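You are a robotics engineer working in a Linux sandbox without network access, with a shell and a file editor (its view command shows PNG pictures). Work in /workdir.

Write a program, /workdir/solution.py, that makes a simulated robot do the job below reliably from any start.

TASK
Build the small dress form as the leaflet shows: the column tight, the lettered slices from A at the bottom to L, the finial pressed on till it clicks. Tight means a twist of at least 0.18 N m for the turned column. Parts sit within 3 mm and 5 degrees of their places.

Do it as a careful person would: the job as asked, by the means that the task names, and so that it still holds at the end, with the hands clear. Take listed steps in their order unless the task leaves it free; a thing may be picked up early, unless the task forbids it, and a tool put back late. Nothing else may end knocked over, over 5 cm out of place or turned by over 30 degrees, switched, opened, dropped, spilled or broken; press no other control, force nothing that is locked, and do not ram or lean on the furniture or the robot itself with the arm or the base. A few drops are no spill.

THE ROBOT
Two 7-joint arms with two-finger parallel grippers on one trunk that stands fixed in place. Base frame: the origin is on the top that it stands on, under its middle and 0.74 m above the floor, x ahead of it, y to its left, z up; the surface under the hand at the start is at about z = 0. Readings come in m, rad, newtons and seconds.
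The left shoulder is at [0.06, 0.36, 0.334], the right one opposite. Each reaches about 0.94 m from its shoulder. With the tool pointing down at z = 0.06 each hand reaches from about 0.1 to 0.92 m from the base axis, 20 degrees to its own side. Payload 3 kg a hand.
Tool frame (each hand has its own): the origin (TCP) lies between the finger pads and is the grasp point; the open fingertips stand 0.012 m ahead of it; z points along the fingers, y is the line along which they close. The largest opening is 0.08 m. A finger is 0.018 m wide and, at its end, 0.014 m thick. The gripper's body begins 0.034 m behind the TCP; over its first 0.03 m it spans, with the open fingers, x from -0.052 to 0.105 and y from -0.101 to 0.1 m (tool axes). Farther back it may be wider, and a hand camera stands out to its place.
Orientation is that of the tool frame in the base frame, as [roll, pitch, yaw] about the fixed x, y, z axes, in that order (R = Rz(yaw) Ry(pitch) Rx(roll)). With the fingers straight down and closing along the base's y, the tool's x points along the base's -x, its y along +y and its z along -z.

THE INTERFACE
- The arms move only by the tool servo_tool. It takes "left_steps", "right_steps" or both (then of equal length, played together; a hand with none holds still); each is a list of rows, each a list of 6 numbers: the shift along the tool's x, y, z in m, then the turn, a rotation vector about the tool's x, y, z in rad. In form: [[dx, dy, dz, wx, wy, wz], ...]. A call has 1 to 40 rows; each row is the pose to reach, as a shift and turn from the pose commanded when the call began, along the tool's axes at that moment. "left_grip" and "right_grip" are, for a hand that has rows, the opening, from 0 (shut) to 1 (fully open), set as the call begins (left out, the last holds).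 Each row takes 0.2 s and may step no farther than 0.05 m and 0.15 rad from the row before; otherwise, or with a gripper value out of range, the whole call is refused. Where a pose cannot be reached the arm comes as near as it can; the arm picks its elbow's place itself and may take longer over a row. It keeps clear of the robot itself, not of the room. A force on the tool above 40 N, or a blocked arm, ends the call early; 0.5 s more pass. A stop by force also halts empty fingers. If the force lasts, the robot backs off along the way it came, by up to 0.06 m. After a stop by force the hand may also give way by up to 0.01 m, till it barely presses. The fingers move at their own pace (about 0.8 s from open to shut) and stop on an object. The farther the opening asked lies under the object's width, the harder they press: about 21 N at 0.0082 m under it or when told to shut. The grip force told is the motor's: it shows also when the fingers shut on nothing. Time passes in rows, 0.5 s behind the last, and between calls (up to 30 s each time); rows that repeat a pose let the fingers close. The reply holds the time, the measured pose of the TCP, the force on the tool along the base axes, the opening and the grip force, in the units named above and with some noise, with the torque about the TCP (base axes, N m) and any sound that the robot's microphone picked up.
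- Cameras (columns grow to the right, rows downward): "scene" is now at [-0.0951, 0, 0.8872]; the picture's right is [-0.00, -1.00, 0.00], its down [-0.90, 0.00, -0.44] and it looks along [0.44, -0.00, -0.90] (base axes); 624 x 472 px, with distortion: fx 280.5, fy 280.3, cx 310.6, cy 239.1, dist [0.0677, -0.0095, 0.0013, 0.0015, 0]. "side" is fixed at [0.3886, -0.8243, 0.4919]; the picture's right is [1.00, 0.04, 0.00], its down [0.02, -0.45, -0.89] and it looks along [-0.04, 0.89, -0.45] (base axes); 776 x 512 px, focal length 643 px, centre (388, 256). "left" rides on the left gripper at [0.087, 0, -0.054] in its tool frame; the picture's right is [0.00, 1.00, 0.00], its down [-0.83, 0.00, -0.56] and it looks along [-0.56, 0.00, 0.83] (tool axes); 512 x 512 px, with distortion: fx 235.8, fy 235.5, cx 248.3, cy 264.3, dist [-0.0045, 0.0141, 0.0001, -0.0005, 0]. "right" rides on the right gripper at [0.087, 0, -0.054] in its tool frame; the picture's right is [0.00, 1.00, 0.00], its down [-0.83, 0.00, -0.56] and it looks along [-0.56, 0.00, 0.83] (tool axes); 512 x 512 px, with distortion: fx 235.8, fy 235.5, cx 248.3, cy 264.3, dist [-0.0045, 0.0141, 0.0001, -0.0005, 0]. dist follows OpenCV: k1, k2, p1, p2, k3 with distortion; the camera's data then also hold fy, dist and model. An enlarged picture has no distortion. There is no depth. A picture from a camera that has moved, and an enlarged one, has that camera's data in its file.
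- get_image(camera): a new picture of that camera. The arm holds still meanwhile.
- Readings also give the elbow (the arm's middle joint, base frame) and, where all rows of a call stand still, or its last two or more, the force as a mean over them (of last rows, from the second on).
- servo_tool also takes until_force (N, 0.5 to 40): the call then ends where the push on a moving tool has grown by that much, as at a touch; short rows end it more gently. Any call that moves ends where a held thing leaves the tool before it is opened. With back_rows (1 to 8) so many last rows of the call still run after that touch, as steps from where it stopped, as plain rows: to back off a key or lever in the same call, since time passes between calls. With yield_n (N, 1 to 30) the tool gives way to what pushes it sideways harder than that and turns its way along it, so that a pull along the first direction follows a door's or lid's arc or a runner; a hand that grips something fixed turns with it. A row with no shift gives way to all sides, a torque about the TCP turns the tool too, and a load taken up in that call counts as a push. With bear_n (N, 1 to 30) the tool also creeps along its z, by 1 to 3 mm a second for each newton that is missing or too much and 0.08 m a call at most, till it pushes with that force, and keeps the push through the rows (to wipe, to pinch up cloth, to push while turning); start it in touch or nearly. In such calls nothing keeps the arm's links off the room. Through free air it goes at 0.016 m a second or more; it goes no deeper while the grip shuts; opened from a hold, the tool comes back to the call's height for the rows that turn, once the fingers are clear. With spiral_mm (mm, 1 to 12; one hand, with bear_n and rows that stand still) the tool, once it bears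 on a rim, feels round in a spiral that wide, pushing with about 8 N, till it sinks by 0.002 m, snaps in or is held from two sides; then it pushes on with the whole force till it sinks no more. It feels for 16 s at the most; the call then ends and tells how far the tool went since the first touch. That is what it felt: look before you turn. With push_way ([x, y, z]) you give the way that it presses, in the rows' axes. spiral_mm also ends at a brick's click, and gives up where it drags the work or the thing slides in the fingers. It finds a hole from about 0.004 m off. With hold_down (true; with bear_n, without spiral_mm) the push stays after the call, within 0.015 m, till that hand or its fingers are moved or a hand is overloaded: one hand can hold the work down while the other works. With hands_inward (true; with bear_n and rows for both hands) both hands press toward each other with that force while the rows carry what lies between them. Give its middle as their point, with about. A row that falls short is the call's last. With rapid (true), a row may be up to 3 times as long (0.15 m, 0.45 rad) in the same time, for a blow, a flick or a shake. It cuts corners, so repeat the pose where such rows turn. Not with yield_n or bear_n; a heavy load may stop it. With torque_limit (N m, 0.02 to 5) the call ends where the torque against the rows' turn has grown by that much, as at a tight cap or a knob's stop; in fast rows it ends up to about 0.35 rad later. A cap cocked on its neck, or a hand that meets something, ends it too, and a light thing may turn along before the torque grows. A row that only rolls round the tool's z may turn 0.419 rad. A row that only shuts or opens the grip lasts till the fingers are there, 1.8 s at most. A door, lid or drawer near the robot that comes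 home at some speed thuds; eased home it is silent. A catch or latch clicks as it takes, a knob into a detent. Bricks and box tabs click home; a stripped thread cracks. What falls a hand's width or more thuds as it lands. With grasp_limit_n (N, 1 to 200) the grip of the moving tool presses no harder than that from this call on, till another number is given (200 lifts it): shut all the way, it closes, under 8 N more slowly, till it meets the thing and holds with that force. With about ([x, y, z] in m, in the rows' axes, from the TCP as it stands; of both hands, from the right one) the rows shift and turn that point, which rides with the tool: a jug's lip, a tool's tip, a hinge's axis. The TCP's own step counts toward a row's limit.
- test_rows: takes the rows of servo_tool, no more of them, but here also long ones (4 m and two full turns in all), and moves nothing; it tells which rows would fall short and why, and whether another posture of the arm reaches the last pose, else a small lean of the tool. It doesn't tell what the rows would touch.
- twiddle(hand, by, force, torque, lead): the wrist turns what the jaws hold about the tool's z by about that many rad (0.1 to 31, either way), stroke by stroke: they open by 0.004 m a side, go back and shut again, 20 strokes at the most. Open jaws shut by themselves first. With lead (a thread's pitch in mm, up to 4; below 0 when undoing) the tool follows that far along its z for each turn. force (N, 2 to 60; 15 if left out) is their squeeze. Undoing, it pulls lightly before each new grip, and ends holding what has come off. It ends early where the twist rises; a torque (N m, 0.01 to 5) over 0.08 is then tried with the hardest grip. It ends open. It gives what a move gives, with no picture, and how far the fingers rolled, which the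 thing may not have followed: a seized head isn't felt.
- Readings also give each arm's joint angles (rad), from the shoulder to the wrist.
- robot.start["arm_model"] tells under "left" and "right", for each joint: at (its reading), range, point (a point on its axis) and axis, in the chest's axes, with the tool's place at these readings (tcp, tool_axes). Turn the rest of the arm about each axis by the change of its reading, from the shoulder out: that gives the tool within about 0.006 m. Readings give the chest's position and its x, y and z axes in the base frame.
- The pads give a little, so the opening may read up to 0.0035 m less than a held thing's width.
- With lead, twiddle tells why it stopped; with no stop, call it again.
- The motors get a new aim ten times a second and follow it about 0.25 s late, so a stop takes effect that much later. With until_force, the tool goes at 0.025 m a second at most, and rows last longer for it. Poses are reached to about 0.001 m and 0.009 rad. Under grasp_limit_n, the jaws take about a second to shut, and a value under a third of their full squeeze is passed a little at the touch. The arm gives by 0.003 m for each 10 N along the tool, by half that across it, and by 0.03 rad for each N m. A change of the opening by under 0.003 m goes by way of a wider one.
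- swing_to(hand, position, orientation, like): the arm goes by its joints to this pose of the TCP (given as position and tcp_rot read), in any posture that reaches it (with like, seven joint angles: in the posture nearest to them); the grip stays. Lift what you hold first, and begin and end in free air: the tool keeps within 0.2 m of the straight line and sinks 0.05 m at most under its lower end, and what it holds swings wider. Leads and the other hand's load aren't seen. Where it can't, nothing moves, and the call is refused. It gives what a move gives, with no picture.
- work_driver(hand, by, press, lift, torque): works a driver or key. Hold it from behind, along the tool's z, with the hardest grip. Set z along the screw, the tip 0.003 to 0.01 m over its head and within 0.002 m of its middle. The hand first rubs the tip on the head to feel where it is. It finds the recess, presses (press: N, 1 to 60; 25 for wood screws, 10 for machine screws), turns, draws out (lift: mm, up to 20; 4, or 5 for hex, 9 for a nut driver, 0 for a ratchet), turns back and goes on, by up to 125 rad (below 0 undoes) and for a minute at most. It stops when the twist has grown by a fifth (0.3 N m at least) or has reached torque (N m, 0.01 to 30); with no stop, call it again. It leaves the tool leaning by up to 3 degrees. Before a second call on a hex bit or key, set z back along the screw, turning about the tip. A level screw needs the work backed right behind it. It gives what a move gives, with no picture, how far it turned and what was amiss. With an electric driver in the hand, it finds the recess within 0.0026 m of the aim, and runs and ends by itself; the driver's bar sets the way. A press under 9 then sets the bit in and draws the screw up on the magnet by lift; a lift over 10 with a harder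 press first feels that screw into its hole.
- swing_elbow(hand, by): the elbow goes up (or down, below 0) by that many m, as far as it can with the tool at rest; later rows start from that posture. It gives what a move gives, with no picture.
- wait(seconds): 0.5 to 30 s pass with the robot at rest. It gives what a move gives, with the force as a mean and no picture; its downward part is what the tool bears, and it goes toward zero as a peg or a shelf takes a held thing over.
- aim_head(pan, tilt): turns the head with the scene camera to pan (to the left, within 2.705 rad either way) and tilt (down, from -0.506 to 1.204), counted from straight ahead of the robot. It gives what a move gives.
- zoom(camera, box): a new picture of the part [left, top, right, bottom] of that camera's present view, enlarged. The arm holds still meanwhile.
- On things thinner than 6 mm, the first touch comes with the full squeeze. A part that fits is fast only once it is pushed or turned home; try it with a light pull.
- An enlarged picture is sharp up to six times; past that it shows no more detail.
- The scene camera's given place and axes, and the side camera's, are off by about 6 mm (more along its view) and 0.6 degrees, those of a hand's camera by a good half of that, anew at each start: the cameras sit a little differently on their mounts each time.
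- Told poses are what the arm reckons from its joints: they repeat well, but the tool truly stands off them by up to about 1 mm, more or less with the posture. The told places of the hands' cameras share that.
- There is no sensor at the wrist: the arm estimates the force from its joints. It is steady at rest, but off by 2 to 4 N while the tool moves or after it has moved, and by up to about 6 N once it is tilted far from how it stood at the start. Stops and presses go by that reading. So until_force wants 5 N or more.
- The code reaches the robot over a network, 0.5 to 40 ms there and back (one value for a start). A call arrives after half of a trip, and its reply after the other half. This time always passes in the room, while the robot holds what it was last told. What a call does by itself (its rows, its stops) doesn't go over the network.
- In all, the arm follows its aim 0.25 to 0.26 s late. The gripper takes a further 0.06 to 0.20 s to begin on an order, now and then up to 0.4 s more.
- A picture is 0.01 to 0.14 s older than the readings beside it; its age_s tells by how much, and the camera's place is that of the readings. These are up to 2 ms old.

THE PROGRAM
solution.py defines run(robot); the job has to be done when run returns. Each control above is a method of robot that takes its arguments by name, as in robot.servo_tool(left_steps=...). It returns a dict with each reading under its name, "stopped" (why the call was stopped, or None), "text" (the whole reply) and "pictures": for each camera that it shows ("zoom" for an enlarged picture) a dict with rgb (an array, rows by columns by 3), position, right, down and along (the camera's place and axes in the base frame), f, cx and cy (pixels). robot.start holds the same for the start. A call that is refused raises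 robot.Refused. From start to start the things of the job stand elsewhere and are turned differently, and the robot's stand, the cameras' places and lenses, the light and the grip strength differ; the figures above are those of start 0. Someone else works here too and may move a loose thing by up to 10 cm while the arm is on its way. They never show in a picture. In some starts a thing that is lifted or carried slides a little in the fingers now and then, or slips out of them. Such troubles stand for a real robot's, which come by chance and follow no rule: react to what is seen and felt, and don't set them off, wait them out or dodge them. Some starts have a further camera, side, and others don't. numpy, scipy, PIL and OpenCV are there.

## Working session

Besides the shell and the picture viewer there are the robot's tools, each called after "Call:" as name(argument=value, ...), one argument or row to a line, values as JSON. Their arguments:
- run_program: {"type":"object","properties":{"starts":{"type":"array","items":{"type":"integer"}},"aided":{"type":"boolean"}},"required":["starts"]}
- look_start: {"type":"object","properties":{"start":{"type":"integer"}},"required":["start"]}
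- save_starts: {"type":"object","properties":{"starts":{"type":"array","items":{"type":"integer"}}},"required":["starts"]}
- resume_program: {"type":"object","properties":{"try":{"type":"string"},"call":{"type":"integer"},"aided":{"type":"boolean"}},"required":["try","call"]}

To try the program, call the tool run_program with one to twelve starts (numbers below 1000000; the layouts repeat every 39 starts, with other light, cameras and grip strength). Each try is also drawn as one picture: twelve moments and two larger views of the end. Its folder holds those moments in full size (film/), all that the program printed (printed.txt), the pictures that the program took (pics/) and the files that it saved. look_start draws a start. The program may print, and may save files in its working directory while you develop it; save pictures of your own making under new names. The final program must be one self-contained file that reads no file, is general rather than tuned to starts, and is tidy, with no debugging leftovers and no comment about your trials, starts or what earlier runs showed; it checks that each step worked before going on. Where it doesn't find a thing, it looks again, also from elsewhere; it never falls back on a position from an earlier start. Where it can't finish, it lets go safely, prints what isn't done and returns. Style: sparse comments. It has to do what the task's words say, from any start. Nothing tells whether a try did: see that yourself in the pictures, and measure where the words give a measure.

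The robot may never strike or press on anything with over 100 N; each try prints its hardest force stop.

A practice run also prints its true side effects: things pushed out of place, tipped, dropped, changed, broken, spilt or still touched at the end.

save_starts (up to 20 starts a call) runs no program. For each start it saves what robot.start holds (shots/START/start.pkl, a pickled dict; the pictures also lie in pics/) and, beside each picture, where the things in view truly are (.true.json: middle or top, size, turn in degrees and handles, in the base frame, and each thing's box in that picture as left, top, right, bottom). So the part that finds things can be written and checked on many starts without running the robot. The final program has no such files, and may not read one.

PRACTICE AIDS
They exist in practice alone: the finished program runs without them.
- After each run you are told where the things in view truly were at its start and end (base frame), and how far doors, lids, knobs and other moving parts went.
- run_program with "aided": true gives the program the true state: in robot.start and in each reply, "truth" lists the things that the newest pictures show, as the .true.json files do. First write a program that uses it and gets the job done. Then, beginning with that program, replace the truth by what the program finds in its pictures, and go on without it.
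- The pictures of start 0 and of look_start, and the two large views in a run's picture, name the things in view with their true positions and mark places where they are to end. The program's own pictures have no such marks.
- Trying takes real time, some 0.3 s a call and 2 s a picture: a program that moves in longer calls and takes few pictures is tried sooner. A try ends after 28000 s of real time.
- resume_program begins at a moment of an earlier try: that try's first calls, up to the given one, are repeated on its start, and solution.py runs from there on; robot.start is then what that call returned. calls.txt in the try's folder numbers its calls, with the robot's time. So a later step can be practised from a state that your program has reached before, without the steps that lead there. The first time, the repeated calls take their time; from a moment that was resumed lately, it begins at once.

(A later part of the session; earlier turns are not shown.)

```bash
cd /workdir && cat src/k_build.py
```

```text
# ---------------------------------------------------------------- building

PITCH = 1.25 * MM
TIGHT = 0.3
# How far above its seat a part may stand before it is screwed or pressed home.
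PROUD = {"column": 0.008, "finial": 0.007}


class Builder(Tracker):
    """Moves the parts."""

    def __init__(self, robot):
        super().__init__(robot)
        self.unfastened, self.looked_around = set(), []

    def approach(self, arm, name, grip):
        """Takes the hand just over a part; gives the pose for the grip."""
        goal = self.loose[name] @ grip.tool
        hover = shift(z=frame_of(name, self.loose[name], 0.034)[:, 2].max() + 0.6 * grip.opening * abs(goal[2, 1]) - goal[2, 3])
        arm.set_opening(grip.opening or 0.05)
        self.travel(arm, hover @ goal)
        goal = self.locate(arm, name) @ grip.tool
        arm.go(shift(z=-0.016) @ hover @ goal)
        return goal

    def pick(self, arm, name, grip):
        goal = self.approach(arm, name, grip)
        try:
            arm.line(goal, 0.005, until_force=8)
            if arm.now[2, 3] > goal[2, 3] + 0.003:
                raise Trouble(f"something is in the way of the fingers at {name}")
            goal = self.locate(arm, name) @ grip.tool
            arm.settle(goal, (0, 0, 0), MM)
            arm.set_opening(0)
            if not -0.005 < arm.gap - grip.width < 0.003:
                raise Trouble(f"the fingers did not close on {name}")
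        except Trouble:
            arm.set_opening(grip.opening)
            raise
        part = inv(arm.now) @ self.loose.pop(name)
        part[1, 3] = 0.0 if SHAPES[name].round and abs(part[1, 2]) < 0.7 else inv(grip.tool)[1, 3]
        arm.hold, self.missing[name] = Hold(name, part, arm.gap), goal[:3, 3]
        arm.lift(0.03, 0.012)

    def release(self, arm):
        """Opens the fingers and lifts them clear."""
        hold, arm.hold = arm.hold, None
        clear = frame_of(hold.name, arm.now @ hold.part, 0.028)[:, 2].max()
        arm.set_opening(min(hold.width + 0.016, OPEN))
        arm.lift(max(clear - arm.now[2, 3], 0.02))

    def lower(self, arm, target, force, step=0.0025):
        """Lowers the held part till it bears; gives how far above the target it then is."""
        goal = target @ inv(arm.hold.part)
        arm.lift(goal[2, 3] - arm.now[2, 3] - 0.003, step, until_force=force)
        return (arm.now @ arm.hold.part)[2, 3] - target[2, 3]

    def set_down(self, arm, target):
        name = arm.hold.name
        self.travel(arm, shift(z=0.045) @ target @ inv(arm.hold.part))
        with contextlib.suppress(Unseen):
            self.gauge_hold(arm)
        # A part that has turned in the fingers is put straight only if the hand has room to lean.
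        if self.relief().headroom(arm, arm.postures([target @ inv(arm.hold.part)], arm.posture)[0], arm.gap)[0] < -MM:
            target = SHAPES[name].resting(SHAPES[name].footing(target), arm.now @ arm.hold.part)
        arm.go(shift(z=0.04) @ target @ inv(arm.hold.part))
        if self.lower(arm, target, 7, 0.004) > 0.005:
            self.ground = self.ground.with_parts({name: target @ shift(z=MM - SHAPES[name].seat)})
            raise Trouble(f"something is in the way under {name}")
        self.release(arm)
        if lies_flat(target):
            self.note(name, target)
        else:
            self.lose(name, target[:3, 3])

    def slide_along(self, arm, name, touch, target):
        """Presses a fingertip on a part and draws it over the table."""
        goal = self.approach(arm, name, touch)
        move = (target - self.loose[name])[:2, 3]
        arm.set_opening(touch.opening)
        arm.line(shift(z=-0.004) @ goal, 0.002, until_force=6)
        self.lose(name, target[:3, 3])
        arm.lift(-0.002)
        arm.line(pose(arm.now[:3, 3] + np.r_[move, 0], arm.aim[:3, :3]), 0.005, until_force=15)
        arm.lift(0.03)

    def put_away(self, arm):
        """Sets the held part down at a free place."""
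        name, part, _ = arm.hold
        places = self.resting_places(name, arm.now[:3, 3] * (1, 1, 0))
        for turn in (np.eye(4), inv(level(arm.now @ part)) @ arm.now @ part, DOWN @ part) if places else ():
            targets = [SHAPES[name].resting(T[:3, 3], spin(yaw_of(T)) @ turn) for T, _ in places]
            poses = np.array(targets) @ inv(part)
            costs = self.efforts(arm, shift(z=0.004) @ poses, arm.gap + 0.016, self.relief()) + [cost for _, cost in places]
            if np.isfinite(costs.min()):
                self.failed.append((arm, poses[costs.argmin()]))
                self.set_down(arm, targets[costs.argmin()])
                return self.failed.pop()
        raise NoWay(f"{name} cannot be put down")

    def lookout(self, arm, goal, name):
        """A pose near goal from which the camera sees the top of the named part past the load."""
        shape = SHAPES[name]
        points = apply(self.built[name], shape.points[shape.points[:, 2] >= shape.rim])
        steps = grid((0, -0.03, -0.055, -0.08, -0.105), (0, -0.04, 0.04), (0.045, 0.075, 0.11))
        poses = [pose(apply(spin(yaw_of(goal)), step)) @ goal for step in steps]
        costs = 0.4 * self.efforts(arm, poses, arm.gap, self.relief()) + 2 * norm(steps * (1, 2, 1))
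        for k, T in enumerate(poses):
            framed = arm.camera.plain.shows(arm.camera.plain.pixels(apply(inv(T @ arm.mount), points)), 25)
            hidden = arm.hides(apply(arm.now @ inv(T), points), apply(arm.now, CAMERA_PLACE))
            costs[k] += 2 * np.mean(hidden | ~framed)
        return poses[costs.argmin()]

    def fit_on(self, arm, target):
        """Lowers the held part onto the pins of the tower; gives its seat, as this hand measures it, and the gap left."""
        name = arm.hold.name
        pin = PINS.get(name, under(name))
        for force, nudges in ((8, [(0, 0)]), (14, [(0, 0)]), (12, [(0, 0), (1, 0), (-1, 0), (0, 1), (0, -1)])):
            self.travel(arm, self.lookout(arm, target @ inv(arm.hold.part), pin))
            rise = self.gauge_tower(arm, pin)
            self.gauge_hold(arm)
            seat = self.tower(name)[name]
            depth = self.built[pin][2, 3] + SHAPES[pin].height - seat[2, 3]
            plumb = np.clip((self.built["foot"] - seat)[:2, 3] / 2, -0.4 * MM, 0.4 * MM)
            target = shift(z=rise) @ (seat if name in SLICES else pose(seat[:3, 3], target[:3, :3]))
            above = shift(*plumb, depth + 0.003) @ target @ inv(arm.hold.part)
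            arm.go(shift(z=0.012) @ above, above)
            for nudge in 1.8 * MM * np.array(nudges):
                arm.settle(shift(*nudge) @ above, arm.hold.part[:3, 3], 0.5 * MM)
                left = self.lower(arm, target, force)
                log("   LEFT", name, round(left * 1000, 1), "of", round(depth * 1000, 1), "rise", round(rise * 1000, 1), six(inv(target) @ arm.now @ arm.hold.part))  # DEV
                if left < PROUD.get(name, 0.002):
                    return target, left
                arm.lift(depth + 0.004 - left, 0.008)
            arm.lift(0.01)
        raise Trouble(f"{name} does not go onto {pin}")

    def mount(self, arm, target):
        name = arm.hold.name
        self.sounds.clear()
        target, left = self.fit_on(arm, target)
        self.release(arm)
        T, agreement = self.measure(arm, name, [target @ shift(z=left)], ON_TOWER)
        if agreement < LIKELY or T[2, 3] - target[2, 3] > PROUD.get(name, 0.0025):
            raise Lost(name, target[:3, 3])
        self.built[name] = pose(self.tower(name)[name][:3, 3], target[:3, :3])
        self.unfastened |= {name} & set(PROUD)
        del self.missing[name]

    def longest_stroke(self):
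        """The arm that can roll farthest on the column, the yaw at which it begins, and how far it gets."""
        place = apply(self.built["column"], upright_grips("column")[0].tool[:3, 3])
        strokes = []
        for arm in self.ready_arms:
            yaws = arm.bearing(place) + arm.side * arm.middle_roll + np.linspace(2.2, -2.2, 23)
            costs = self.efforts(arm, [tool_pose(place, yaw) for yaw in yaws], 0.04, self.relief(built={}))
            for run, in ndimage.find_objects(ndimage.label(np.isfinite(costs))[0]):
                merit = np.ptp(yaws[run]) - costs[run].mean() - norm(arm.now[:3, 3] - place)
                strokes.append((merit, arm, yaws[run][0], np.ptp(yaws[run])))
        if not any(stroke[3] > 0.7 for stroke in strokes):
            raise NoWay("no hand can turn the column")
        return max((stroke for stroke in strokes if stroke[3] > 0.7), key=lambda stroke: stroke[0])[1:]

    def screw(self):
        """Runs the column down in long strokes, till it is seated and the twist stops two strokes in a row."""
        arm, yaw, stroke = self.longest_stroke()
        grip, proud, stops = upright_grips("column")[0], 0.004, 0

        def first_pose():
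            return tool_pose(self.built["column"][:3, 3] + grip.tool[:3, 3] + (0, 0, proud), yaw)

        arm.set_opening(grip.opening)
        self.travel(arm, shift(z=0.04) @ first_pose())
        self.make_way(arm, arm.posture + np.outer((-0.6, 0, 0.6), (-1, 0, 1, 0, -0.5, 0, 0)))
        for _ in range(5 + int(50 / stroke)):
            proud = self.gauge_tower(arm, "column", proud)
            arm.go(first_pose())
            arm.settle(first_pose(), (0, 0, 0), 0.8 * MM)
            try:
                arm.set_opening(0)
                # Bearing down keeps the foot from turning along.
                arm.lift(-0.004)
                sink = np.clip(proud, 0, PITCH * stroke / (2 * np.pi))
                rolled = arm.roll(stroke, 0.08 if stops else 0.15 if proud < 1.6 * MM else 0.4, sink, torque_limit=TIGHT)
            finally:
                arm.set_opening(grip.opening)
            log("   stroke", round(rolled, 2), "of", round(stroke, 1), "proud", round(proud * 1000, 1), truth_of("foot"))  # DEV
            stops = stops + 1 if rolled < stroke - 0.1 and proud < 2 * MM else 0
            if stops >= 2:
                self.unfastened.remove("column")
                return arm.lift(0.045)
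            arm.roll(-rolled, 0.4)
        raise Trouble("the column does not come tight")

    def press(self):
        """Presses the finial home with a fingertip."""
        top = apply(self.built["finial"], (0, 0, SHAPES["finial"].height + TIP))
        poses = [tool_pose(top, yaw) for yaw in AROUND]
        costs = [self.efforts(arm, poses, 0.0, self.relief(built={})) + [0.2 * sum(apart(arm.now, T)) for T in poses]
                 for arm in self.ready_arms]
        which, k = np.unravel_index(np.argmin(costs), np.shape(costs))
        arm = self.ready_arms[which]
        self.travel(arm, shift(z=0.03) @ poses[k])
        proud = self.gauge_tower(arm, "finial", 0.003)
        top = apply(self.built["finial"], (0, 0, SHAPES["finial"].height + TIP))
        above = tool_pose(top + (0, 0, proud + 0.004), AROUND[k]) @ shift(y=0.005)
        arm.set_opening(0)
        arm.go(above)
        for force in (15, 25, 35):
            arm.lift(top[2] - arm.now[2, 3] - 0.012, 0.001, until_force=force)
            log("   press", force, round((arm.now[2, 3] - top[2]) * 1000, 1), self.sounds)  # DEV
            arm.go(above)
            if clicked := self.sounds & {"click", "snap"}:
                break
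        arm.lift(0.02, opening=0.04)
        proud = self.gauge_tower(arm, "finial")
        log("   pressed", round(proud * 1000, 1))  # DEV
        if not clicked or proud > PROUD["finial"] / 2:
            raise Trouble("the finial does not click home")
        self.unfastened.remove("finial")

    def carry_out(self, plan):
        _, name, arm, grip, target, use = plan
        log("PLAN", name, plan.arm.name, round(plan.cost, 1), "grip", round(plan.grip.cost, 1), "lean", round(tilt_of(self.loose[name] @ plan.grip.tool @ DOWN), 2), "use", plan.use, show(plan.target))  # DEV
        self.failed.append((arm, self.loose[name] @ grip.tool))
        if use == SLIDE:
            self.slide_along(arm, name, grip, target)
        else:
            self.pick(arm, name, grip)
            (self.mount if use == MOUNT else self.set_down)(arm, target)
            self.failed.pop()

    def back_off(self):
        """Lifts the hands over everything that may have moved."""
        top = max(T[2, 3] + SHAPES[name].height for name, T in self.built.items())
        for arm in self.arms:
            with contextlib.suppress(Trouble):
                self.rise(arm, max(top, 0.07) + 0.08)

    def step(self, name):
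        """Sets right what went wrong before, then moves or fastens one part."""
        if self.tower_in_doubt:
            return self.find_tower()
        for arm in self.arms:
            if arm.hold:
                self.put_away(arm)
        for lost in set(self.missing) - (self.checked - {name}):
            self.checked.add(lost)
            return self.find(lost)
        for later in set(self.loose) - self.checked - {name}:
            self.checked.add(later)
            if self.hemmed_in(later) and (plan := self.detour(later)).arm:
                return self.carry_out(plan)
        if name in self.built:
            return self.screw() if name == "column" else self.press()
        plan, place = self.plan(name), self.loose[name][:3, 3]
        if plan.arm is None and all(norm(place - seen) > 0.03 for seen in self.looked_around):
            self.look_around(place)
            return self.looked_around.append(place)
        return self.carry_out(plan if plan.arm else self.make_room(name))

    def todo(self):
        return [name for name in ORDER if name not in self.built or name in self.unfastened]

    def assemble(self):
        steps, troubles = Counter(), Counter()
        while self.todo():
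            name = self.todo()[0]
            steps[name] += 1
            if steps[name] > 40:
                raise Trouble(f"{name} gets no nearer to its place")
            checkpoint(self, name)  # DEV
            try:
                self.step(name)
            except Trouble as trouble:
                log("TROUBLE", type(trouble).__name__, trouble); print("T:", trouble)  # DEV
                if isinstance(trouble, Lost):
                    self.lose(*trouble.args)
                troubles[name] += 1
                if troubles[name] > 14:
                    raise
                self.back_off()

    def stand_clear(self):
        for arm in self.arms:
            with contextlib.suppress(Trouble):
                if arm.hold:
                    self.put_away(arm)
            with contextlib.suppress(Trouble):
                if arm.hold:
                    arm.lift(-arm.now[2, 3], 0.004, until_force=7)
                    self.release(arm)
            with contextlib.suppress(Trouble):
                self.travel(arm, arm.parks[0])


def run(robot):
    spy(robot)  # DEV
    builder = Builder(robot)
    try:
        builder.survey()
        builder.assemble()
    except Trouble as trouble:
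        print(f"Stopped: {trouble}.")
    finally:
        builder.stand_clear()
        print("Not done: " + ", ".join(builder.todo()) if builder.todo() else "The dress form is built.")
    print("real", round(_tm.time() - _T0), "cpu", round(_tm.process_time()))  # DEV
```

```bash
cd /workdir && cat src/a_head.py src/e_arm.py
```

```text
"""Builds the dress form: collar, column, hip plate, slices A to L, neck, ring and finial."""
import contextlib
import copy
import functools
import itertools
import re
from collections import Counter, namedtuple

import cv2
import numpy as np
from scipy import ndimage
from scipy.optimize import least_squares
from scipy.spatial.transform import Rotation

MM = 0.001
HANDS = ("left", "right")
SLICES = tuple("ABCDEFGHIJKL")
# Shares of a part's edges that must be found in a picture.
LIKELY, SURE = 0.4, 0.55
ORDER = ("collar", "column", "hip") + SLICES + ("neck", "ring", "finial")


class Trouble(Exception):
    """A step did not work."""


class NoWay(Trouble):
    """A hand cannot get there."""


class Unseen(Trouble):
    """A picture does not show what it should."""


class Lost(Trouble):
    """A part is not where it was thought to be; the arguments are its name and its last place."""

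    def __str__(self):
        return f"{self.args[0]} has moved or fallen"


# ---------------------------------------------------------------- poses (4 x 4)

def pose(place=(0, 0, 0), turn=None):
    T = np.eye(4)
    T[:3, 3] = place
    if turn is not None:
        turn = np.asarray(turn, float)
        T[:3, :3] = turn if turn.ndim == 2 else cv2.Rodrigues(turn)[0]
    return T


def shift(x=0.0, y=0.0, z=0.0):
    return pose((x, y, z))


def spin(yaw):
    return pose(turn=(0, 0, yaw))


def inv(T):
    return pose(-T[:3, :3].T @ T[:3, 3], T[:3, :3].T)


def apply(T, points):
    return np.asarray(points) @ T[:3, :3].T + T[:3, 3]


def rotvec(T):
    return Rotation.from_matrix(T[:3, :3]).as_rotvec()


def yaw_of(T):
    return np.arctan2(T[1, 0], T[0, 0])


def tilt_of(T):
    return np.arccos(np.clip(T[2, 2], -1, 1))


def level(T):
    return pose(T[:3, 3]) @ spin(yaw_of(T))


def lies_flat(T):
    return tilt_of(T) < 0.05 and T[2, 3] < 0.004


def toppled(T):
    return tilt_of(T) > 0.8


def wrap(angle):
    return (angle + np.pi) % (2 * np.pi) - np.pi


def norm(v):
    return np.sqrt(np.sum(np.square(v), -1))


def unit(v):
    return v / np.maximum(norm(v), 1e-12)[..., None]


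def apart(A, B):
    return norm(A[:3, 3] - B[:3, 3]), norm(rotvec(inv(A) @ B))


def between(A, B, t):
    return pose(A[:3, 3] + t * (B[:3, 3] - A[:3, 3]), (A @ pose(turn=t * rotvec(inv(A) @ B)))[:3, :3])


def grid(*axes):
    return np.stack(np.meshgrid(*axes, indexing="ij"), -1).reshape(-1, len(axes))


# ---------------------------------------------------------------- the arms

DOWN = pose(turn=np.diag([-1.0, 1.0, -1.0]))
CAMERA_PLACE = np.array([0.0866, 0.0, -0.054])
OPEN = 0.08
TIP = 0.012
UPPER_ARM, FOREARM, KINK, WRIST_OFFSET, TOOL_LENGTH = 0.316, 0.384, 0.0825, 0.088, 0.207


def tool_pose(place, yaw, lean=0.0):
    """Fingers down with the camera behind them; a positive lean lifts the camera's side."""
    return pose(place) @ spin(yaw) @ pose(turn=(0, lean, 0)) @ DOWN


def hand_boxes(opening):
    """Lower and upper corners, in the tool frame, of the blocks that make up the hand."""
    boxes = [((-0.024, -0.102, -0.07), (0.024, 0.102, -0.034)), ((-0.032, -0.102, -0.13), (0.032, 0.102, -0.07)),
             ((-0.054, -0.018, -0.082), (-0.024, 0.018, -0.04)), ((0.032, -0.008, -0.1), (0.078, 0.008, -0.06)),
             ((0.078, -0.015, -0.06), (0.1, 0.015, -0.045)), ((0.078, -0.015, -0.082), (0.112, 0.015, -0.056))]
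    half = opening / 2
    for sign in (-1, 1):
        for width, inner, outer, back, front in ((0.009, 0, 0.0145, -0.01, TIP), (0.0105, 0.004, 0.027, -0.034, -0.01)):
            low, high = sorted((sign * (half + inner), sign * (half + outer)))
            boxes.append(((-width, low, back), (width, high, front)))
    return np.array(boxes)


@functools.lru_cache(None)
def hand_points(opening):
    spacings = [0.014] * 6 + [0.008] * 4
    return np.concatenate([grid(*(np.linspace(a, b, 2 + int((b - a) / gap)) for a, b in zip(low[:2], high[:2])), (low[2], high[2]))
                           for (low, high), gap in zip(hand_boxes(opening), spacings)])


class Camera:
    """Takes enlarged pictures; fix is how the camera truly sits against its told pose."""

    def __init__(self, robot, name):
        self.robot, self.name, self.fix = robot, name, np.eye(4)
        picture = robot.start["pictures"].get(name) or robot.get_image(camera=name)["pictures"][name]
        self.plain = View(picture, self.fix)
        self.bend = picture.get("dist", [0])[0]

    def zoom(self, box):
        reply = self.robot.zoom(camera=self.name, box=[int(b) for b in box])
        return View(reply["pictures"]["zoom"], self.fix)

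    def wide(self):
        return self.zoom([0, 0, *self.plain.size])

    def close(self, told, points):
        """A picture that frames these points."""
        local = apply(inv(told @ self.fix), points)
        flat = local[:, :2] / np.maximum(local[:, 2:], 0.01)
        uv = flat * (1 + self.bend * norm(flat)[:, None] ** 2) * self.plain.f + self.plain.centre
        size = np.round(self.plain.size * np.clip(max(np.ptp(uv, axis=0) / self.plain.size), 0.19, 1))
        corner = np.round(np.clip((uv.min(0) + uv.max(0) - size) / 2, 0, self.plain.size - size))
        return self.zoom([*corner, *(corner + size)])


def turns(axis, angles):
    vectors = np.multiply.outer(angles, np.eye(3)[axis])
    return Rotation.from_rotvec(vectors.reshape(-1, 3)).as_matrix().reshape(vectors.shape + (3,))


def least_step(slopes, error):
    step = (slopes @ np.linalg.solve(slopes.transpose(0, 2, 1) @ slopes + 2e-5 * np.eye(6), error[..., None]))[..., 0]
    return step / np.maximum(1, norm(step) / 0.35)[:, None]


class Limb:
    """The geometry of one arm. Postures are arrays of seven joint angles, one row for each."""
    AXES = (2, 1, 2, 1, 2, 1, 2)
    LINKS = np.array([(0, 0, 0), (0, 0, UPPER_ARM), (KINK, 0, 0), (-KINK, 0, FOREARM), (0, 0, 0),
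                      (-WRIST_OFFSET, 0, 0), (0, 0, TOOL_LENGTH)])
    # Spheres that cover the right arm: link, middle from the link's end, radius, in mm.
    SPHERES = np.array([(0, 0, 0, -140, 65), (0, 0, 0, 0, 65), (0, 0, 75, 0, 60), (0, 0, -75, 0, 60), (1, 0, 0, -186, 65),
                        (1, 0, 0, -86, 65), (2, 0, 50, 0, 60), (2, 0, -50, 0, 60), (3, 0, 0, -300, 60), (3, 0, 0, -210, 60),
                        (4, 0, 65, -100, 45), (4, 0, 0, 0, 55), (4, 0, 75, 0, 55), (6, 0, 0, -250, 52), (6, 0, 0, -200, 50),
                        (6, 0, 0, -140, 48), (6, 0, 0, -72, 42), (6, 0, 68, -72, 42), (6, 0, -68, -72, 42),
                        (6, 94, 0, -64, 25), (6, 0, 0, -15, 35)])
    RADII, WRIST = SPHERES[:, 4] * MM, slice(9, 16)

    def __init__(self, shoulder, ranges):
        self.shoulder, self.ranges = np.array(shoulder), np.array(ranges)
        self.side = np.sign(shoulder[1])
        self.signs = np.where(np.equal(self.AXES, 2), -self.side, 1)
        self.middle_roll, self.tightest = self.ranges[6].mean(), self.ranges[3, 1] - 0.03
        self.parks = np.array([tool_pose(self.shoulder + apply(spin(self.side * bearing), (reach, 0, 0.07)), self.side * bearing)
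                               for bearing, reach in ((0.45, 0.4), (0.95, 0.33), (1.4, 0.3), (0, 0.4), (-0.45, 0.43), (-0.9, 0.43))])

    def bearing(self, points):
        return np.arctan2(points[..., 1] - self.shoulder[1], points[..., 0] - self.shoulder[0])

    def links(self, postures):
        """The pose of each link's end; the last is the tool's."""
        frames = np.tile(np.eye(4), (len(postures), 7, 1, 1))
        axes, place = np.eye(3), self.shoulder
        for k, angles in enumerate(np.transpose(postures * self.signs)):
            axes = axes @ turns(self.AXES[k], angles)
            place = place + axes @ self.LINKS[k]
            frames[:, k, :3, :3], frames[:, k, :3, 3] = axes, place
        return frames

    def upright(self, poses):
        """Postures with the elbow straight up that come near the poses."""
        flange = poses[:, :3, 3] - TOOL_LENGTH * poses[:, :3, 2]
        bearing = self.bearing(flange)
        local = turns(2, -bearing) @ poses[:, :3, :3]
        pitch = np.arctan2(local[:, 0, 2], local[:, 2, 2]) % (2 * np.pi)
        local = turns(1, -pitch) @ local
        roll = self.middle_roll + wrap(self.signs[6] * np.arctan2(local[:, 1, 0], local[:, 0, 0]) - self.middle_roll)
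        out = norm(flange[:, :2] - self.shoulder[:2]) + WRIST_OFFSET * np.cos(pitch)
        up = flange[:, 2] - self.shoulder[2] - WRIST_OFFSET * np.sin(pitch)
        a, b, c = np.hypot(UPPER_ARM, KINK), np.hypot(FOREARM, KINK), np.clip(np.hypot(out, up), 0.2, 0.7)
        upper = np.arctan2(out, up) - np.arccos((a * a + c * c - b * b) / (2 * a * c)) - np.arctan(KINK / UPPER_ARM)
        fore = np.arctan2(out, up) + np.arccos((b * b + c * c - a * a) / (2 * b * c)) + np.arctan(KINK / FOREARM)
        # Near the base the elbow bends no farther, so the wrist goes to one side.
        swivel = 0.6 * (fore - upper > self.tightest) * np.sign(roll - self.middle_roll)
        return np.stack([self.signs[0] * bearing, upper, 0 * c, fore - upper, swivel, pitch - fore, roll - swivel], 1)

    def postures(self, poses, like=None):
        """Postures for the poses, and their strain: zero if easy, one or more if out of reach."""
        poses = np.asarray(poses)
        postures = self.upright(poses) if like is None else np.tile(like, (len(poses), 1))
        for _ in range(20):
            postures[:, 3] = np.minimum(postures[:, 3], self.tightest)
            frames = self.links(postures)
            tool = frames[:, 6]
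            error = np.c_[poses[:, :3, 3] - tool[:, :3, 3],
                          0.2 * Rotation.from_matrix(poses[:, :3, :3] @ tool[:, :3, :3].transpose(0, 2, 1)).as_rotvec()]
            if norm(error).max() < 0.3 * MM:
                break
            axes = np.stack([frames[:, k, :3, axis] * self.signs[k] for k, axis in enumerate(self.AXES)], 1)
            pivots = frames[..., :3, 3][:, [0, 0, 1, 2, 3, 4, 5]]
            slopes = np.dstack([np.cross(axes, tool[:, None, :3, 3] - pivots), 0.2 * axes])
            slopes[(postures[:, 3] >= self.tightest) & (least_step(slopes, error)[:, 3] > 0), 3] = 0
            postures = postures + least_step(slopes, error)
        spare = np.minimum(postures - self.ranges[:, 0], self.ranges[:, 1] - postures) / (0.6, 0.4, 2, 0.05, 2.6, 0.4, 0.5)
        strain = np.max([1.25 * (1 - spare.min(1)), (1.05 - postures[:, 3]) / 0.35, abs(postures[:, 4]) / 1.8], 0)
        return postures, np.where(norm(error) < MM, strain, np.inf)

    def skew(self, poses):
        """How far the forearm rolls for a lean to the side; with the wrist straight, any such lean flips it."""
        across = turns(2, self.bearing(poses[:, :3, 3] - TOOL_LENGTH * poses[:, :3, 2]))[..., 1]
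        return np.arctan2(abs(np.sum(poses[:, :3, 2] * across, 1)), np.maximum(self.upright(poses)[:, 5], 0) + 0.03)

    def spheres(self, postures):
        frames = self.links(postures)[:, self.SPHERES[:, 0]]
        middles = self.SPHERES[:, 1:4] * (1, -self.side, 1) * MM
        return np.einsum("nkij,kj->nki", frames[..., :3, :3], middles) + frames[..., :3, 3]

    def gaps(self, postures, other, other_postures):
        """For each pair of postures, the gaps between this arm's spheres and the other arm's."""
        distance = norm(self.spheres(postures)[:, None, :, None] - other.spheres(other_postures)[:, None])
        return distance - self.RADII[:, None] - self.RADII

    def room(self, postures, other, other_postures):
        """The room that each posture leaves to the robot itself, with the other arm in the best of its postures."""
        return np.minimum(self.gaps(postures, other, other_postures).min((2, 3)).max(1), self.room_to_self(postures))

    def room_to_self(self, postures):
        spheres = self.spheres(postures)
        return np.min(norm(spheres[:, 10:, None] - spheres[:, None, :4]) - self.RADII[10:, None] - self.RADII[:4], (1, 2))


class Arm(Limb):
    """One arm with its gripper and camera."""

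    def __init__(self, robot, name, readings, sounds):
        model = robot.start["arm_model"][name]
        super().__init__(np.add(readings["chest position"], model["point"][0]), model["range"])
        self.robot, self.name, self.readings, self.sounds = robot, name, readings, sounds
        self.camera = Camera(robot, name)
        self.mount = inv(self.now) @ self.camera.plain.told
        self.aim = self.now
        # Farther to the side than this, the arm goes only where the table has been seen.
        self.flank = max(abs(self.shoulder[1]) + 0.38, self.side * self.now[1, 3] + 0.2)
        self.offsets = []
        self.calibrated = False
        self.hold = None

    @property
    def now(self):
        return pose(self.read("position"), Rotation.from_euler("xyz", self.read("tcp_rot")).as_matrix())

    @property
    def posture(self):
        return np.array(self.read("joint angles"))

    @property
    def gap(self):
        return self.read("finger_gap")

    def read(self, reading):
        return self.readings[f"{self.name}_{reading}"]

    def call(self, control, **arguments):
        try:
            reply = getattr(self.robot, control)(**arguments)
        except self.robot.Refused as refusal:
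            self.aim = self.now
            raise NoWay(str(refusal)) from None
        self.readings.update(reply)
        self.sounds.update(re.findall(r"\w+", " ".join(re.findall(r"heard:(.*)", reply["text"]))))
        drift = apart(self.aim, self.now)[1]
        self.aim = between(self.aim, self.now, 0.3) if drift < 0.025 else self.now
        log_reply(self, control, reply)  # DEV
        if self.hold and self.gap < self.hold.width - 0.005:
            name, self.hold = self.hold.name, None
            raise Lost(name, self.now[:3, 3])
        return reply

    def rows(self, poses):
        base = inv(pose(self.now[:3, 3], self.aim[:3, :3]))
        return {f"{self.name}_steps": [np.r_[(base @ T)[:3, 3], rotvec(base @ T)].tolist() for T in poses]}

    def follow(self, poses, opening=None, **options):
        """Plays the poses as rows; gives the last reply."""
        if opening is not None:
            options[f"{self.name}_grip"] = float(np.clip(opening / OPEN, 0, 1))
        for first in range(0, len(poses), 40):
            rows = self.rows(poses[first:first + 40])
            self.aim = poses[first:first + 40][-1]
            reply = self.call("servo_tool", **rows, **options)
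            if reply["stopped"] or apart(self.now, poses[first:first + 40][-1])[0] > 0.004:
                break
        return reply

    def expect(self, reply, goal):
        distance, angle = apart(self.now, goal)
        if reply["stopped"]:
            raise Trouble(f"the {self.name} hand was stopped on its way")
        if distance > 0.006 or angle > 0.04:
            raise NoWay(f"the {self.name} hand fell short")

    def swing(self, goal, posture):
        self.aim = goal
        self.expect(self.call("swing_to", hand=self.name, position=goal[:3, 3].tolist(), like=posture.tolist(),
                              orientation=Rotation.from_matrix(goal[:3, :3]).as_euler("xyz").tolist()), goal)

    def raise_elbow(self):
        if abs(self.posture[2]) > 0.8:
            self.call("swing_elbow", hand=self.name, by=0.3)

    def go(self, *corners, **options):
        starts = (pose(self.now[:3, 3], self.aim[:3, :3]),) + corners
        self.expect(self.follow([T for a, b in zip(starts, corners) for T in straight(a, b)], **options), corners[-1])

    def line(self, goal, step=0.04, **options):
        return self.follow(straight(pose(self.now[:3, 3], self.aim[:3, :3]), goal, step), **options)

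    def lift(self, by, step=0.02, **options):
        return self.line(pose(self.now[:3, 3] + (0, 0, by), self.aim[:3, :3]), step, **options)

    def roll(self, by, step, sink=0.0, **options):
        """Turns the tool about its own axis; gives how far it got."""
        start, before = pose(self.now[:3, 3], self.aim[:3, :3]), self.posture[6]
        shares = np.linspace(0, 1, 2 + int(abs(by) / step))[1:]
        self.follow([start @ shift(z=sink * share) @ spin(by * share) for share in shares], **options)
        roughly = self.signs[6] * (self.posture[6] - before)
        return roughly + wrap(yaw_of(inv(start) @ self.now) - roughly)

    def set_opening(self, opening):
        return self.lift(0, opening=opening)

    def settle(self, goal, point, within):
        """Brings a point that rides with the tool to where it is with the tool at goal."""
        for _ in range(5):
            error = apply(goal, point) - apply(self.now, point)
            if norm(error * (1, 1, 0.5)) < within:
                break
            self.line(pose(self.now[:3, 3] + error, self.aim[:3, :3]))
        return norm((apply(goal, point) - apply(self.now, point))[:2])

    def look(self, points=None):
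        view = self.camera.wide() if points is None else self.camera.close(self.now @ self.mount, points)
        self.offsets.append(view.told[:3, 3] - apply(self.now, CAMERA_PLACE))
        view.told = pose(-np.mean(self.offsets, 0)) @ view.told
        view.T = view.told @ self.camera.fix
        return view

    def hides(self, points, eye, with_load=True):
        """Which of the points the hand, and what it holds, hide from eye."""
        back = inv(self.now)
        start = apply(back, eye)
        rays = apply(back, points) - start + 1e-9
        boxes = hand_boxes(self.gap)[[0, 6, 7, 8, 9]] + np.array([[-0.8], [0.8]]) * MM
        times = (boxes - start)[:, :, None] / rays
        hidden = np.any(times.min(1).max(-1) < np.minimum(times.max(1).min(-1), 1), 0)
        if with_load and self.hold:
            back = inv(self.now @ self.hold.part)
            hidden |= SHAPES[self.hold.name].hides(apply(back, points), apply(back, eye))
        return hidden


def straight(start, goal, step=0.04):
    distance, angle = apart(start, goal)
    count = int(max(1, np.ceil(distance / step), np.ceil(angle / 0.12)))
    return [between(start, goal, k / count) for k in range(1, count + 1)]
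```

```bash
cd /workdir && ls runs/031_start86 | head; grep -nE "PLAN|TROUBLE|measure [^ ]+ D " runs/031_start86/log.txt | cut -c1-220 | sed -n 1,60p; echo; grep -nE "measure [^ ]+ foot |TROUBLE" runs/031_start80/log.txt | cut -c1-200 | head -20
```

```text
around.pkl
calls.txt
ck_113.8.pkl
ck_132.0.pkl
ck_210.9.pkl
ck_235.0.pkl
ck_257.5.pkl
ck_278.5.pkl
ck_299.8.pkl
ck_323.5.pkl
49:[   88] PLAN A right 0.4 grip 0 lean 0.0 use 1 [405.0, 114.6, 0.0] yaw 180.0 up [0.0, 0.0, 1.0]
54:[  107] TROUBLE Lost A has moved or fallen
62:[  126] PLAN D right 0.5 grip 0 lean 0.0 use 1 [405.0, -350.4, 0.0] yaw 135.0 up [0.0, 0.0, 1.0]
65:[  135]    measure 3 D 0.7 [376.1, -173.4, 0.2] yaw -176.4 up [0.002, -0.003, 1.0] moved [0.2, -1.6, 0.6, -3.5, -0.8, 0.2] 
68:[  140]    measure 4 D 0.67 [376.3, -173.4, 0.5] yaw -176.4 up [0.004, -0.002, 1.0] moved [-0.2, 0.1, 0.3, -2.3, -3.7, -0.3] 
72:[  145] TROUBLE Lost D has moved or fallen
78:[  158]    measure 5 D 0.54 [406.6, -256.2, -1.6] yaw 157.8 up [0.0, -0.0, 1.0] moved [-5.7, 3.2, -1.6, 0.5, -0.4, 2754.8] 
79:[  160]    measure 6 D 0.8 [403.1, -258.3, 7.8] yaw 160.7 up [0.212, 0.022, 0.977] moved [-9.2, -0.6, 0.9, 220.9, 493.9, 2734.4] 
80:[  163]    measure 7 D 0.88 [407.9, -255.0, -6.6] yaw 167.2 up [-0.107, 0.661, -0.743] moved [-4.3, -9.1, 25.1, 386.9, 1292.8, -2518.6] 
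81:[  165]    measure 8 D 0.34 [412.1, -241.5, 12.3] yaw 158.6 up [-0.367, -0.929, 0.057] moved [-0.1, -11.7, -11.4, 578.5, -100.3, -3051.1] 
83:[  169] PLAN collar right 0.3 grip 0 lean 0.0 use 2 [372.1, -55.4, 22.0] yaw -90.0 up [0.0, 0.0, 1.0]
107:[  207] PLAN column right 0.0 grip 0 lean 0.0 use 2 [372.0, -54.3, 32.0] yaw 45.0 up [0.0, 0.0, 1.0]
186:[  360] PLAN hip left 5.8 grip 3.4 lean 0.2 use 1 [375.0, -169.8, 0.0] yaw 135.0 up [0.0, 0.0, 1.0]
205:[  388] PLAN hip left 0.0 grip 0 lean 0.0 use 2 [371.7, -54.8, 82.0] yaw 135.0 up [0.0, 0.0, 1.0]
232:[  429] PLAN A right 5.0 grip 3 lean 0.0 use 1 [405.0, 115.3, 0.0] yaw 180.0 up [0.0, 0.0, 1.0]
250:[  459] PLAN A left 0.0 grip 0 lean 0.0 use 2 [372.1, -54.7, 96.0] yaw 135.0 up [0.0, 0.0, 1.0]
273:[  493] PLAN B left 1.1 grip 0.4 lean 0.2 use 2 [372.0, -54.3, 109.0] yaw 135.2 up [0.0, 0.0, 1.0]
299:[  537] PLAN C right 5.5 grip 3.4 lean 0.93 use 2 [372.1, -54.9, 122.0] yaw 135.2 up [0.0, 0.0, 1.0]
347:[  651] PLAN J left 5.3 grip 5 lean 0.0 use 1 [165.0, -139.7, 0.0] yaw 180.0 up [0.0, 0.0, 1.0]
367:[  696] PLAN finial right 1.3 grip 0 lean 0.0 use 1 [210.0, -34.7, 0.0] yaw 45.0 up [0.0, 0.0, 1.0]
388:[  743] PLAN L right 0.7 grip 0 lean 0.0 use 1 [360.0, -424.7, 0.0] yaw -90.0 up [0.0, 0.0, 1.0]
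408:[  779] PLAN F right 0.1 grip 0 lean 0.0 use 1 [525.0, -379.7, 0.0] yaw -90.0 up [0.0, 0.0, 1.0]
425:[  804] TROUBLE NoWay no hand can get at D
429:[  813]    measure 64 D 0.85 [420.0, -246.2, -1.0] yaw 153.9 up [-0.002, -0.001, 1.0] moved [1.8, -0.0, -1.0, -2.2, -1.4, 2686.7] 
431:[  814] PLAN D left 0.0 grip 0 lean 0.0 use 2 [373.1, -54.6, 135.0] yaw 135.7 up [0.0, 0.0, 1.0]
436:[  822]    measure 65 D 0.66 [420.4, -245.8, 0.4] yaw 154.0 up [-0.003, -0.002, 1.0] moved [-0.3, -0.6, 0.3, -3.0, 2.0, 1.4] 
439:[  825]    measure 66 D 0.67 [420.6, -246.1, 0.4] yaw 154.0 up [-0.001, -0.003, 1.0] moved [-0.3, 0.1, 0.0, -2.8, -0.4, 0.5] 
446:[  837]    measure 68 D 0.65 [333.2, -15.6, 180.1] yaw 135.7 up [-0.0, -0.002, 1.0] moved [0.7, 0.3, 0.3, -1.0, 2.7, -0.4] 
457:[  855]    measure 69 D 0.63 [372.1, -54.1, 135.2] yaw 135.3 up [-0.003, -0.001, 1.0] moved [0.3, 0.0, -0.6, -2.8, 1.6, -3.2] 
459:[  855] PLAN E left 0.4 grip 0 lean 0.0 use 2 [372.4, -54.3, 148.0] yaw 135.5 up [0.0, 0.0, 1.0]
471:[  878]    measure 72 D 0.71 [372.3, -54.3, 135.2] yaw 135.4 up [-0.005, 0.003, 1.0] moved [0.0, 0.0, 0.2, -1.4, 5.0, -0.8] 
482:[  891] PLAN F right 0.2 grip 0 lean 0.0 use 2 [372.3, -54.3, 161.0] yaw 135.4 up [0.0, 0.0, 1.0]
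504:[  940] PLAN G left 1.1 grip 1 lean 0.0 use 2 [371.7, -54.2, 174.0] yaw 135.7 up [0.0, 0.0, 1.0]
525:[  977] PLAN H left 1.1 grip 1 lean 0.0 use 2 [371.9, -54.7, 187.0] yaw 135.4 up [0.0, 0.0, 1.0]
550:[ 1018] PLAN I left 0.1 grip 0 lean 0.0 use 2 [371.6, -54.2, 200.0] yaw 135.7 up [0.0, 0.0, 1.0]
573:[ 1055] PLAN J left 0.1 grip 0 lean 0.0 use 2 [372.1, -55.1, 213.0] yaw 135.6 up [0.0, 0.0, 1.0]
597:[ 1095] PLAN K right 0.0 grip 0 lean 0.0 use 2 [372.4, -55.1, 226.0] yaw 135.6 up [0.0, 0.0, 1.0]
620:[ 1129] PLAN L right 0.1 grip 0 lean 0.0 use 2 [372.6, -55.8, 239.0] yaw 135.6 up [0.0, 0.0, 1.0]
643:[ 1160] PLAN neck right 0.3 grip 0 lean 0.0 use 2 [372.6, -54.3, 252.0] yaw -21.9 up [0.0, 0.0, 1.0]
666:[ 1190] PLAN ring right 0.9 grip 0.4 lean 0.2 use 2 [372.0, -54.0, 272.0] yaw -111.9 up [0.0, 0.0, 1.0]
687:[ 1213] PLAN finial right 0.3 grip 0 lean 0.0 use 2 [372.5, -54.0, 280.0] yaw 45.6 up [0.0, 0.0, 1.0]

100:[  193]    measure 7 foot 0.02 [360.6, 133.4, 1.3] yaw 0.0 up [-0.0, 0.0, 1.0] moved [-1.5, 0.5, 1.7, -0.0, -0.3, -0.0] 
101:[  193] TROUBLE Unseen foot is not seen where it was put
106:[  207]    measure 8 foot 0.48 [362.6, 183.0, -0.1] yaw 0.0 up [-0.001, -0.0, 1.0] moved [0.6, 50.1, 0.4, 0.1, -1.1, 0.0] 
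126:[  262]    measure 12 foot 0.7 [362.6, 181.6, 0.5] yaw 0.0 up [-0.001, 0.001, 1.0] moved [0.0, -1.4, 0.9, -1.3, -1.1, -0.0] 
134:[  275]    measure 14 foot 0.7 [362.8, 181.5, 0.5] yaw 0.0 up [-0.001, 0.001, 1.0] moved [0.1, -0.2, 1.0, -1.4, -0.8, -0.0] 
156:[  307]    measure 19 foot 0.78 [363.0, 181.4, 0.6] yaw 0.0 up [-0.003, 0.004, 1.0] moved [0.2, -0.1, 1.0, -3.6, -2.7, -0.0] 
```

```bash
cd /workdir && ls runs/031_start86 | grep -v ck_ | head -30; sed -n 66,84p runs/031_start86/log.txt | cut -c1-230; cat exp/dev.py
```

```text
around.pkl
calls.txt
film
film.png
log.txt
m001_A.jpg
m002_A.jpg
m003_D.jpg
m004_D.jpg
m005_D.jpg
m006_D.jpg
m007_D.jpg
m008_D.jpg
m009_collar.jpg
m010_collar.jpg
m011_foot.jpg
m012_collar.jpg
m013_collar.jpg
m014_column.jpg
m015_column.jpg
m016_foot.jpg
m017_column.jpg
m018_column.jpg
m019_column.jpg
m020_column.jpg
m021_column.jpg
m022_column.jpg
m023_column.jpg
m024_column.jpg
m025_column.jpg
[  136]   71.2 r servo [375.8, -174.4, 38.1] yaw -3.08 gap 63.0 F [-1.3, -0.6, 0.4] M [0.538, 0.253, -0.007, 2.791, -0.003, 0.099, -2.667]
[  138]   72.7 r servo [376.6, -173.3, 14.7] yaw -3.08 gap 63.0 F [-0.3, -1.6, -0.2] M [0.536, 0.347, -0.005, 2.763, -0.012, 0.031, -2.658]
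[  140]    measure 4 D 0.67 [376.3, -173.4, 0.5] yaw -176.4 up [0.004, -0.002, 1.0] moved [-0.2, 0.1, 0.3, -2.3, -3.7, -0.3] 
[  141]   74.5 r servo [376.5, -173.2, 14.7] yaw -3.08 gap 47.9 F [-0.5, -1.7, 0.1] M [0.536, 0.347, -0.003, 2.763, -0.012, 0.031, -2.658]
[  143]   75.6 r servo [376.3, -173.5, 44.6] yaw -3.08 gap 47.9 F [-0.7, -1.3, -1.4] M [0.527, 0.229, 0.002, 2.794, -0.021, 0.119, -2.653]
[  145]   77.6 r swing [404.4, -350.9, 59.4] yaw 2.35 gap 0.0 F [-1.0, -0.9, -0.3] M [0.003, 0.134, 0.021, 2.875, -0.005, 0.131, -2.32] stopped (right hand): the held thing left the tool; the commanded pose is now the measured one
[  145] TROUBLE Lost D has moved or fallen
[  145]    missing D
[  147]   78.8 r servo [403.7, -351.5, 159.5] yaw 2.35 gap 0.0 F [-0.9, -2.2, -0.9] M [0.002, -0.271, 0.026, 2.899, 0.017, 0.511, -2.339]
[  147] STEP collar t 78.8
[  149]   81.4 l swing [420.0, 534.9, 404.1] yaw 0.45 gap 79.9 F [0.7, 0.1, 0.2] M [-0.436, -0.499, -0.016, 2.384, -0.003, 1.257, 0.005]
[  153]   85.3 r swing [419.6, -350.9, 439.7] yaw 0.00 gap 0.0 F [0.0, -2.2, -1.0] M [0.01, -0.36, 0.01, 2.128, 0.009, 1.772, 0.017]
[  158]    measure 5 D 0.54 [406.6, -256.2, -1.6] yaw 157.8 up [0.0, -0.0, 1.0] moved [-5.7, 3.2, -1.6, 0.5, -0.4, 2754.8] 
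[  160]    measure 6 D 0.8 [403.1, -258.3, 7.8] yaw 160.7 up [0.212, 0.022, 0.977] moved [-9.2, -0.6, 0.9, 220.9, 493.9, 2734.4] 
[  163]    measure 7 D 0.88 [407.9, -255.0, -6.6] yaw 167.2 up [-0.107, 0.661, -0.743] moved [-4.3, -9.1, 25.1, 386.9, 1292.8, -2518.6] 
[  165]    measure 8 D 0.34 [412.1, -241.5, 12.3] yaw 158.6 up [-0.367, -0.929, 0.057] moved [-0.1, -11.7, -11.4, 578.5, -100.3, -3051.1] 
[  165] STEP collar t 85.3
[  169] PLAN collar right 0.3 grip 0 lean 0.0 use 2 [372.1, -55.4, 22.0] yaw -90.0 up [0.0, 0.0, 1.0]
[  174]   93.5 r servo [419.7, -350.9, 439.5] yaw 0.00 gap 44.2 F [-0.1, -2.5, -0.8] M [0.01, -0.358, 0.01, 2.128, 0.009, 1.772, 0.016]
import pickle as _pk, time as _tm  # DEV
_T0 = _tm.time()  # DEV
_LOG = open("log.txt", "w")  # DEV
def log(*a): print(f"[{_tm.time() - _T0:5.0f}]", *a, file=_LOG, flush=True)  # DEV
def dump(name, x): _pk.dump(x, open(name + ".pkl", "wb"))  # DEV
np.set_printoptions(suppress=True, linewidth=200)  # DEV
def log_reply(arm, control, reply):  # DEV
    extra = [l for l in reply['text'].splitlines() if not l.startswith(('left_','right_','time','chest','head','left joints','right joints','stops so far','truth'))]  # DEV
    log(f"  {reply['time']:.1f} {arm.name[0]} {control[:5]} {(np.array(arm.read('position'))*1000).round(1).tolist()} yaw {yaw_of(arm.now @ DOWN):.2f} gap {arm.gap*1000:.1f} F {arm.read('contact_force')} M {arm.read('joint angles')}", *extra)  # DEV
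def show(T): return f"{(T[:3,3]*1000).round(1).tolist()} yaw {np.degrees(yaw_of(T)):.1f} up {T[:3,2].round(3).tolist()}"  # DEV
def six(T): return (np.r_[T[:3,3], rotvec(T)]*1000).round(1).tolist()  # DEV
_N = [0]  # DEV
def keep(view, name, T, note, hidden=None):  # DEV
    _N[0] += 1  # DEV
    im = np.ascontiguousarray(view.rgb[..., ::-1]).copy()  # DEV
    for u, v in outline(view, SHAPES[name], T, hidden)[1]: cv2.circle(im, (int(round(u*16)), int(round(v*16))), 12, (0,255,255), -1, cv2.LINE_AA, 4)  # DEV
    cv2.putText(im, f"{_N[0]} {name} {note}", (4, 18), 0, 0.6, (255,255,255), 2)  # DEV
    cv2.imwrite(f"m{_N[0]:03d}_{name}.jpg", im)  # DEV
    return _N[0]  # DEV
_TRUTH = [[]]  # DEV
def spy(robot):  # DEV
    z = Camera.zoom  # DEV
    def zoom(self, box):  # DEV
        reply = self.robot.zoom(camera=self.name, box=[int(b) for b in box])  # DEV
        _TRUTH[0] = reply.get("truth", [])  # DEV
        return View(reply["pictures"]["zoom"], self.fix)  # DEV
    Camera.zoom = zoom  # DEV
def truth_of(name, T=None):  # DEV
    t = _TRUTH[0]  # DEV
    if not t: return ""  # DEV
    dump("truth", t)  # DEV
    t = t if isinstance(t, list) else t.get("things", t)  # DEV
    key = "slice" if name in SLICES else name  # DEV
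    try: c = [x for x in t if key in x["name"].split()[-1] or key == x["name"].split()[0] == "hip"]  # DEV
    except Exception: return "?"  # DEV
    if T is not None: c = sorted(c, key=lambda x: norm(np.array(x["centre"]) - apply(T, (0, 0, SHAPES[name].height / 2))))[:1]  # DEV
    return "TRUE " + str([(x["centre"], x.get("yaw"), x.get("tilt"), x.get("foot_top_z")) for x in c])  # DEV
def checkpoint(b, name):  # DEV
    t = b.readings["time"]  # DEV
    log("STEP", name, "t", t)  # DEV
    dump(f"ck_{t:.1f}", dict(loose=b.loose, built=b.built, missing=b.missing, checked=b.checked, unfastened=b.unfastened, tower_in_doubt=b.tower_in_doubt, heights=b.ground.heights.astype(np.float16), arms=[dict(fix=a.camera.fix, offsets=a.offsets, calibrated=a.calibrated, hold=a.hold and tuple(a.hold), aim=a.aim, shoulder=a.shoulder, ranges=a.ranges) for a in b.arms]))  # DEV
```

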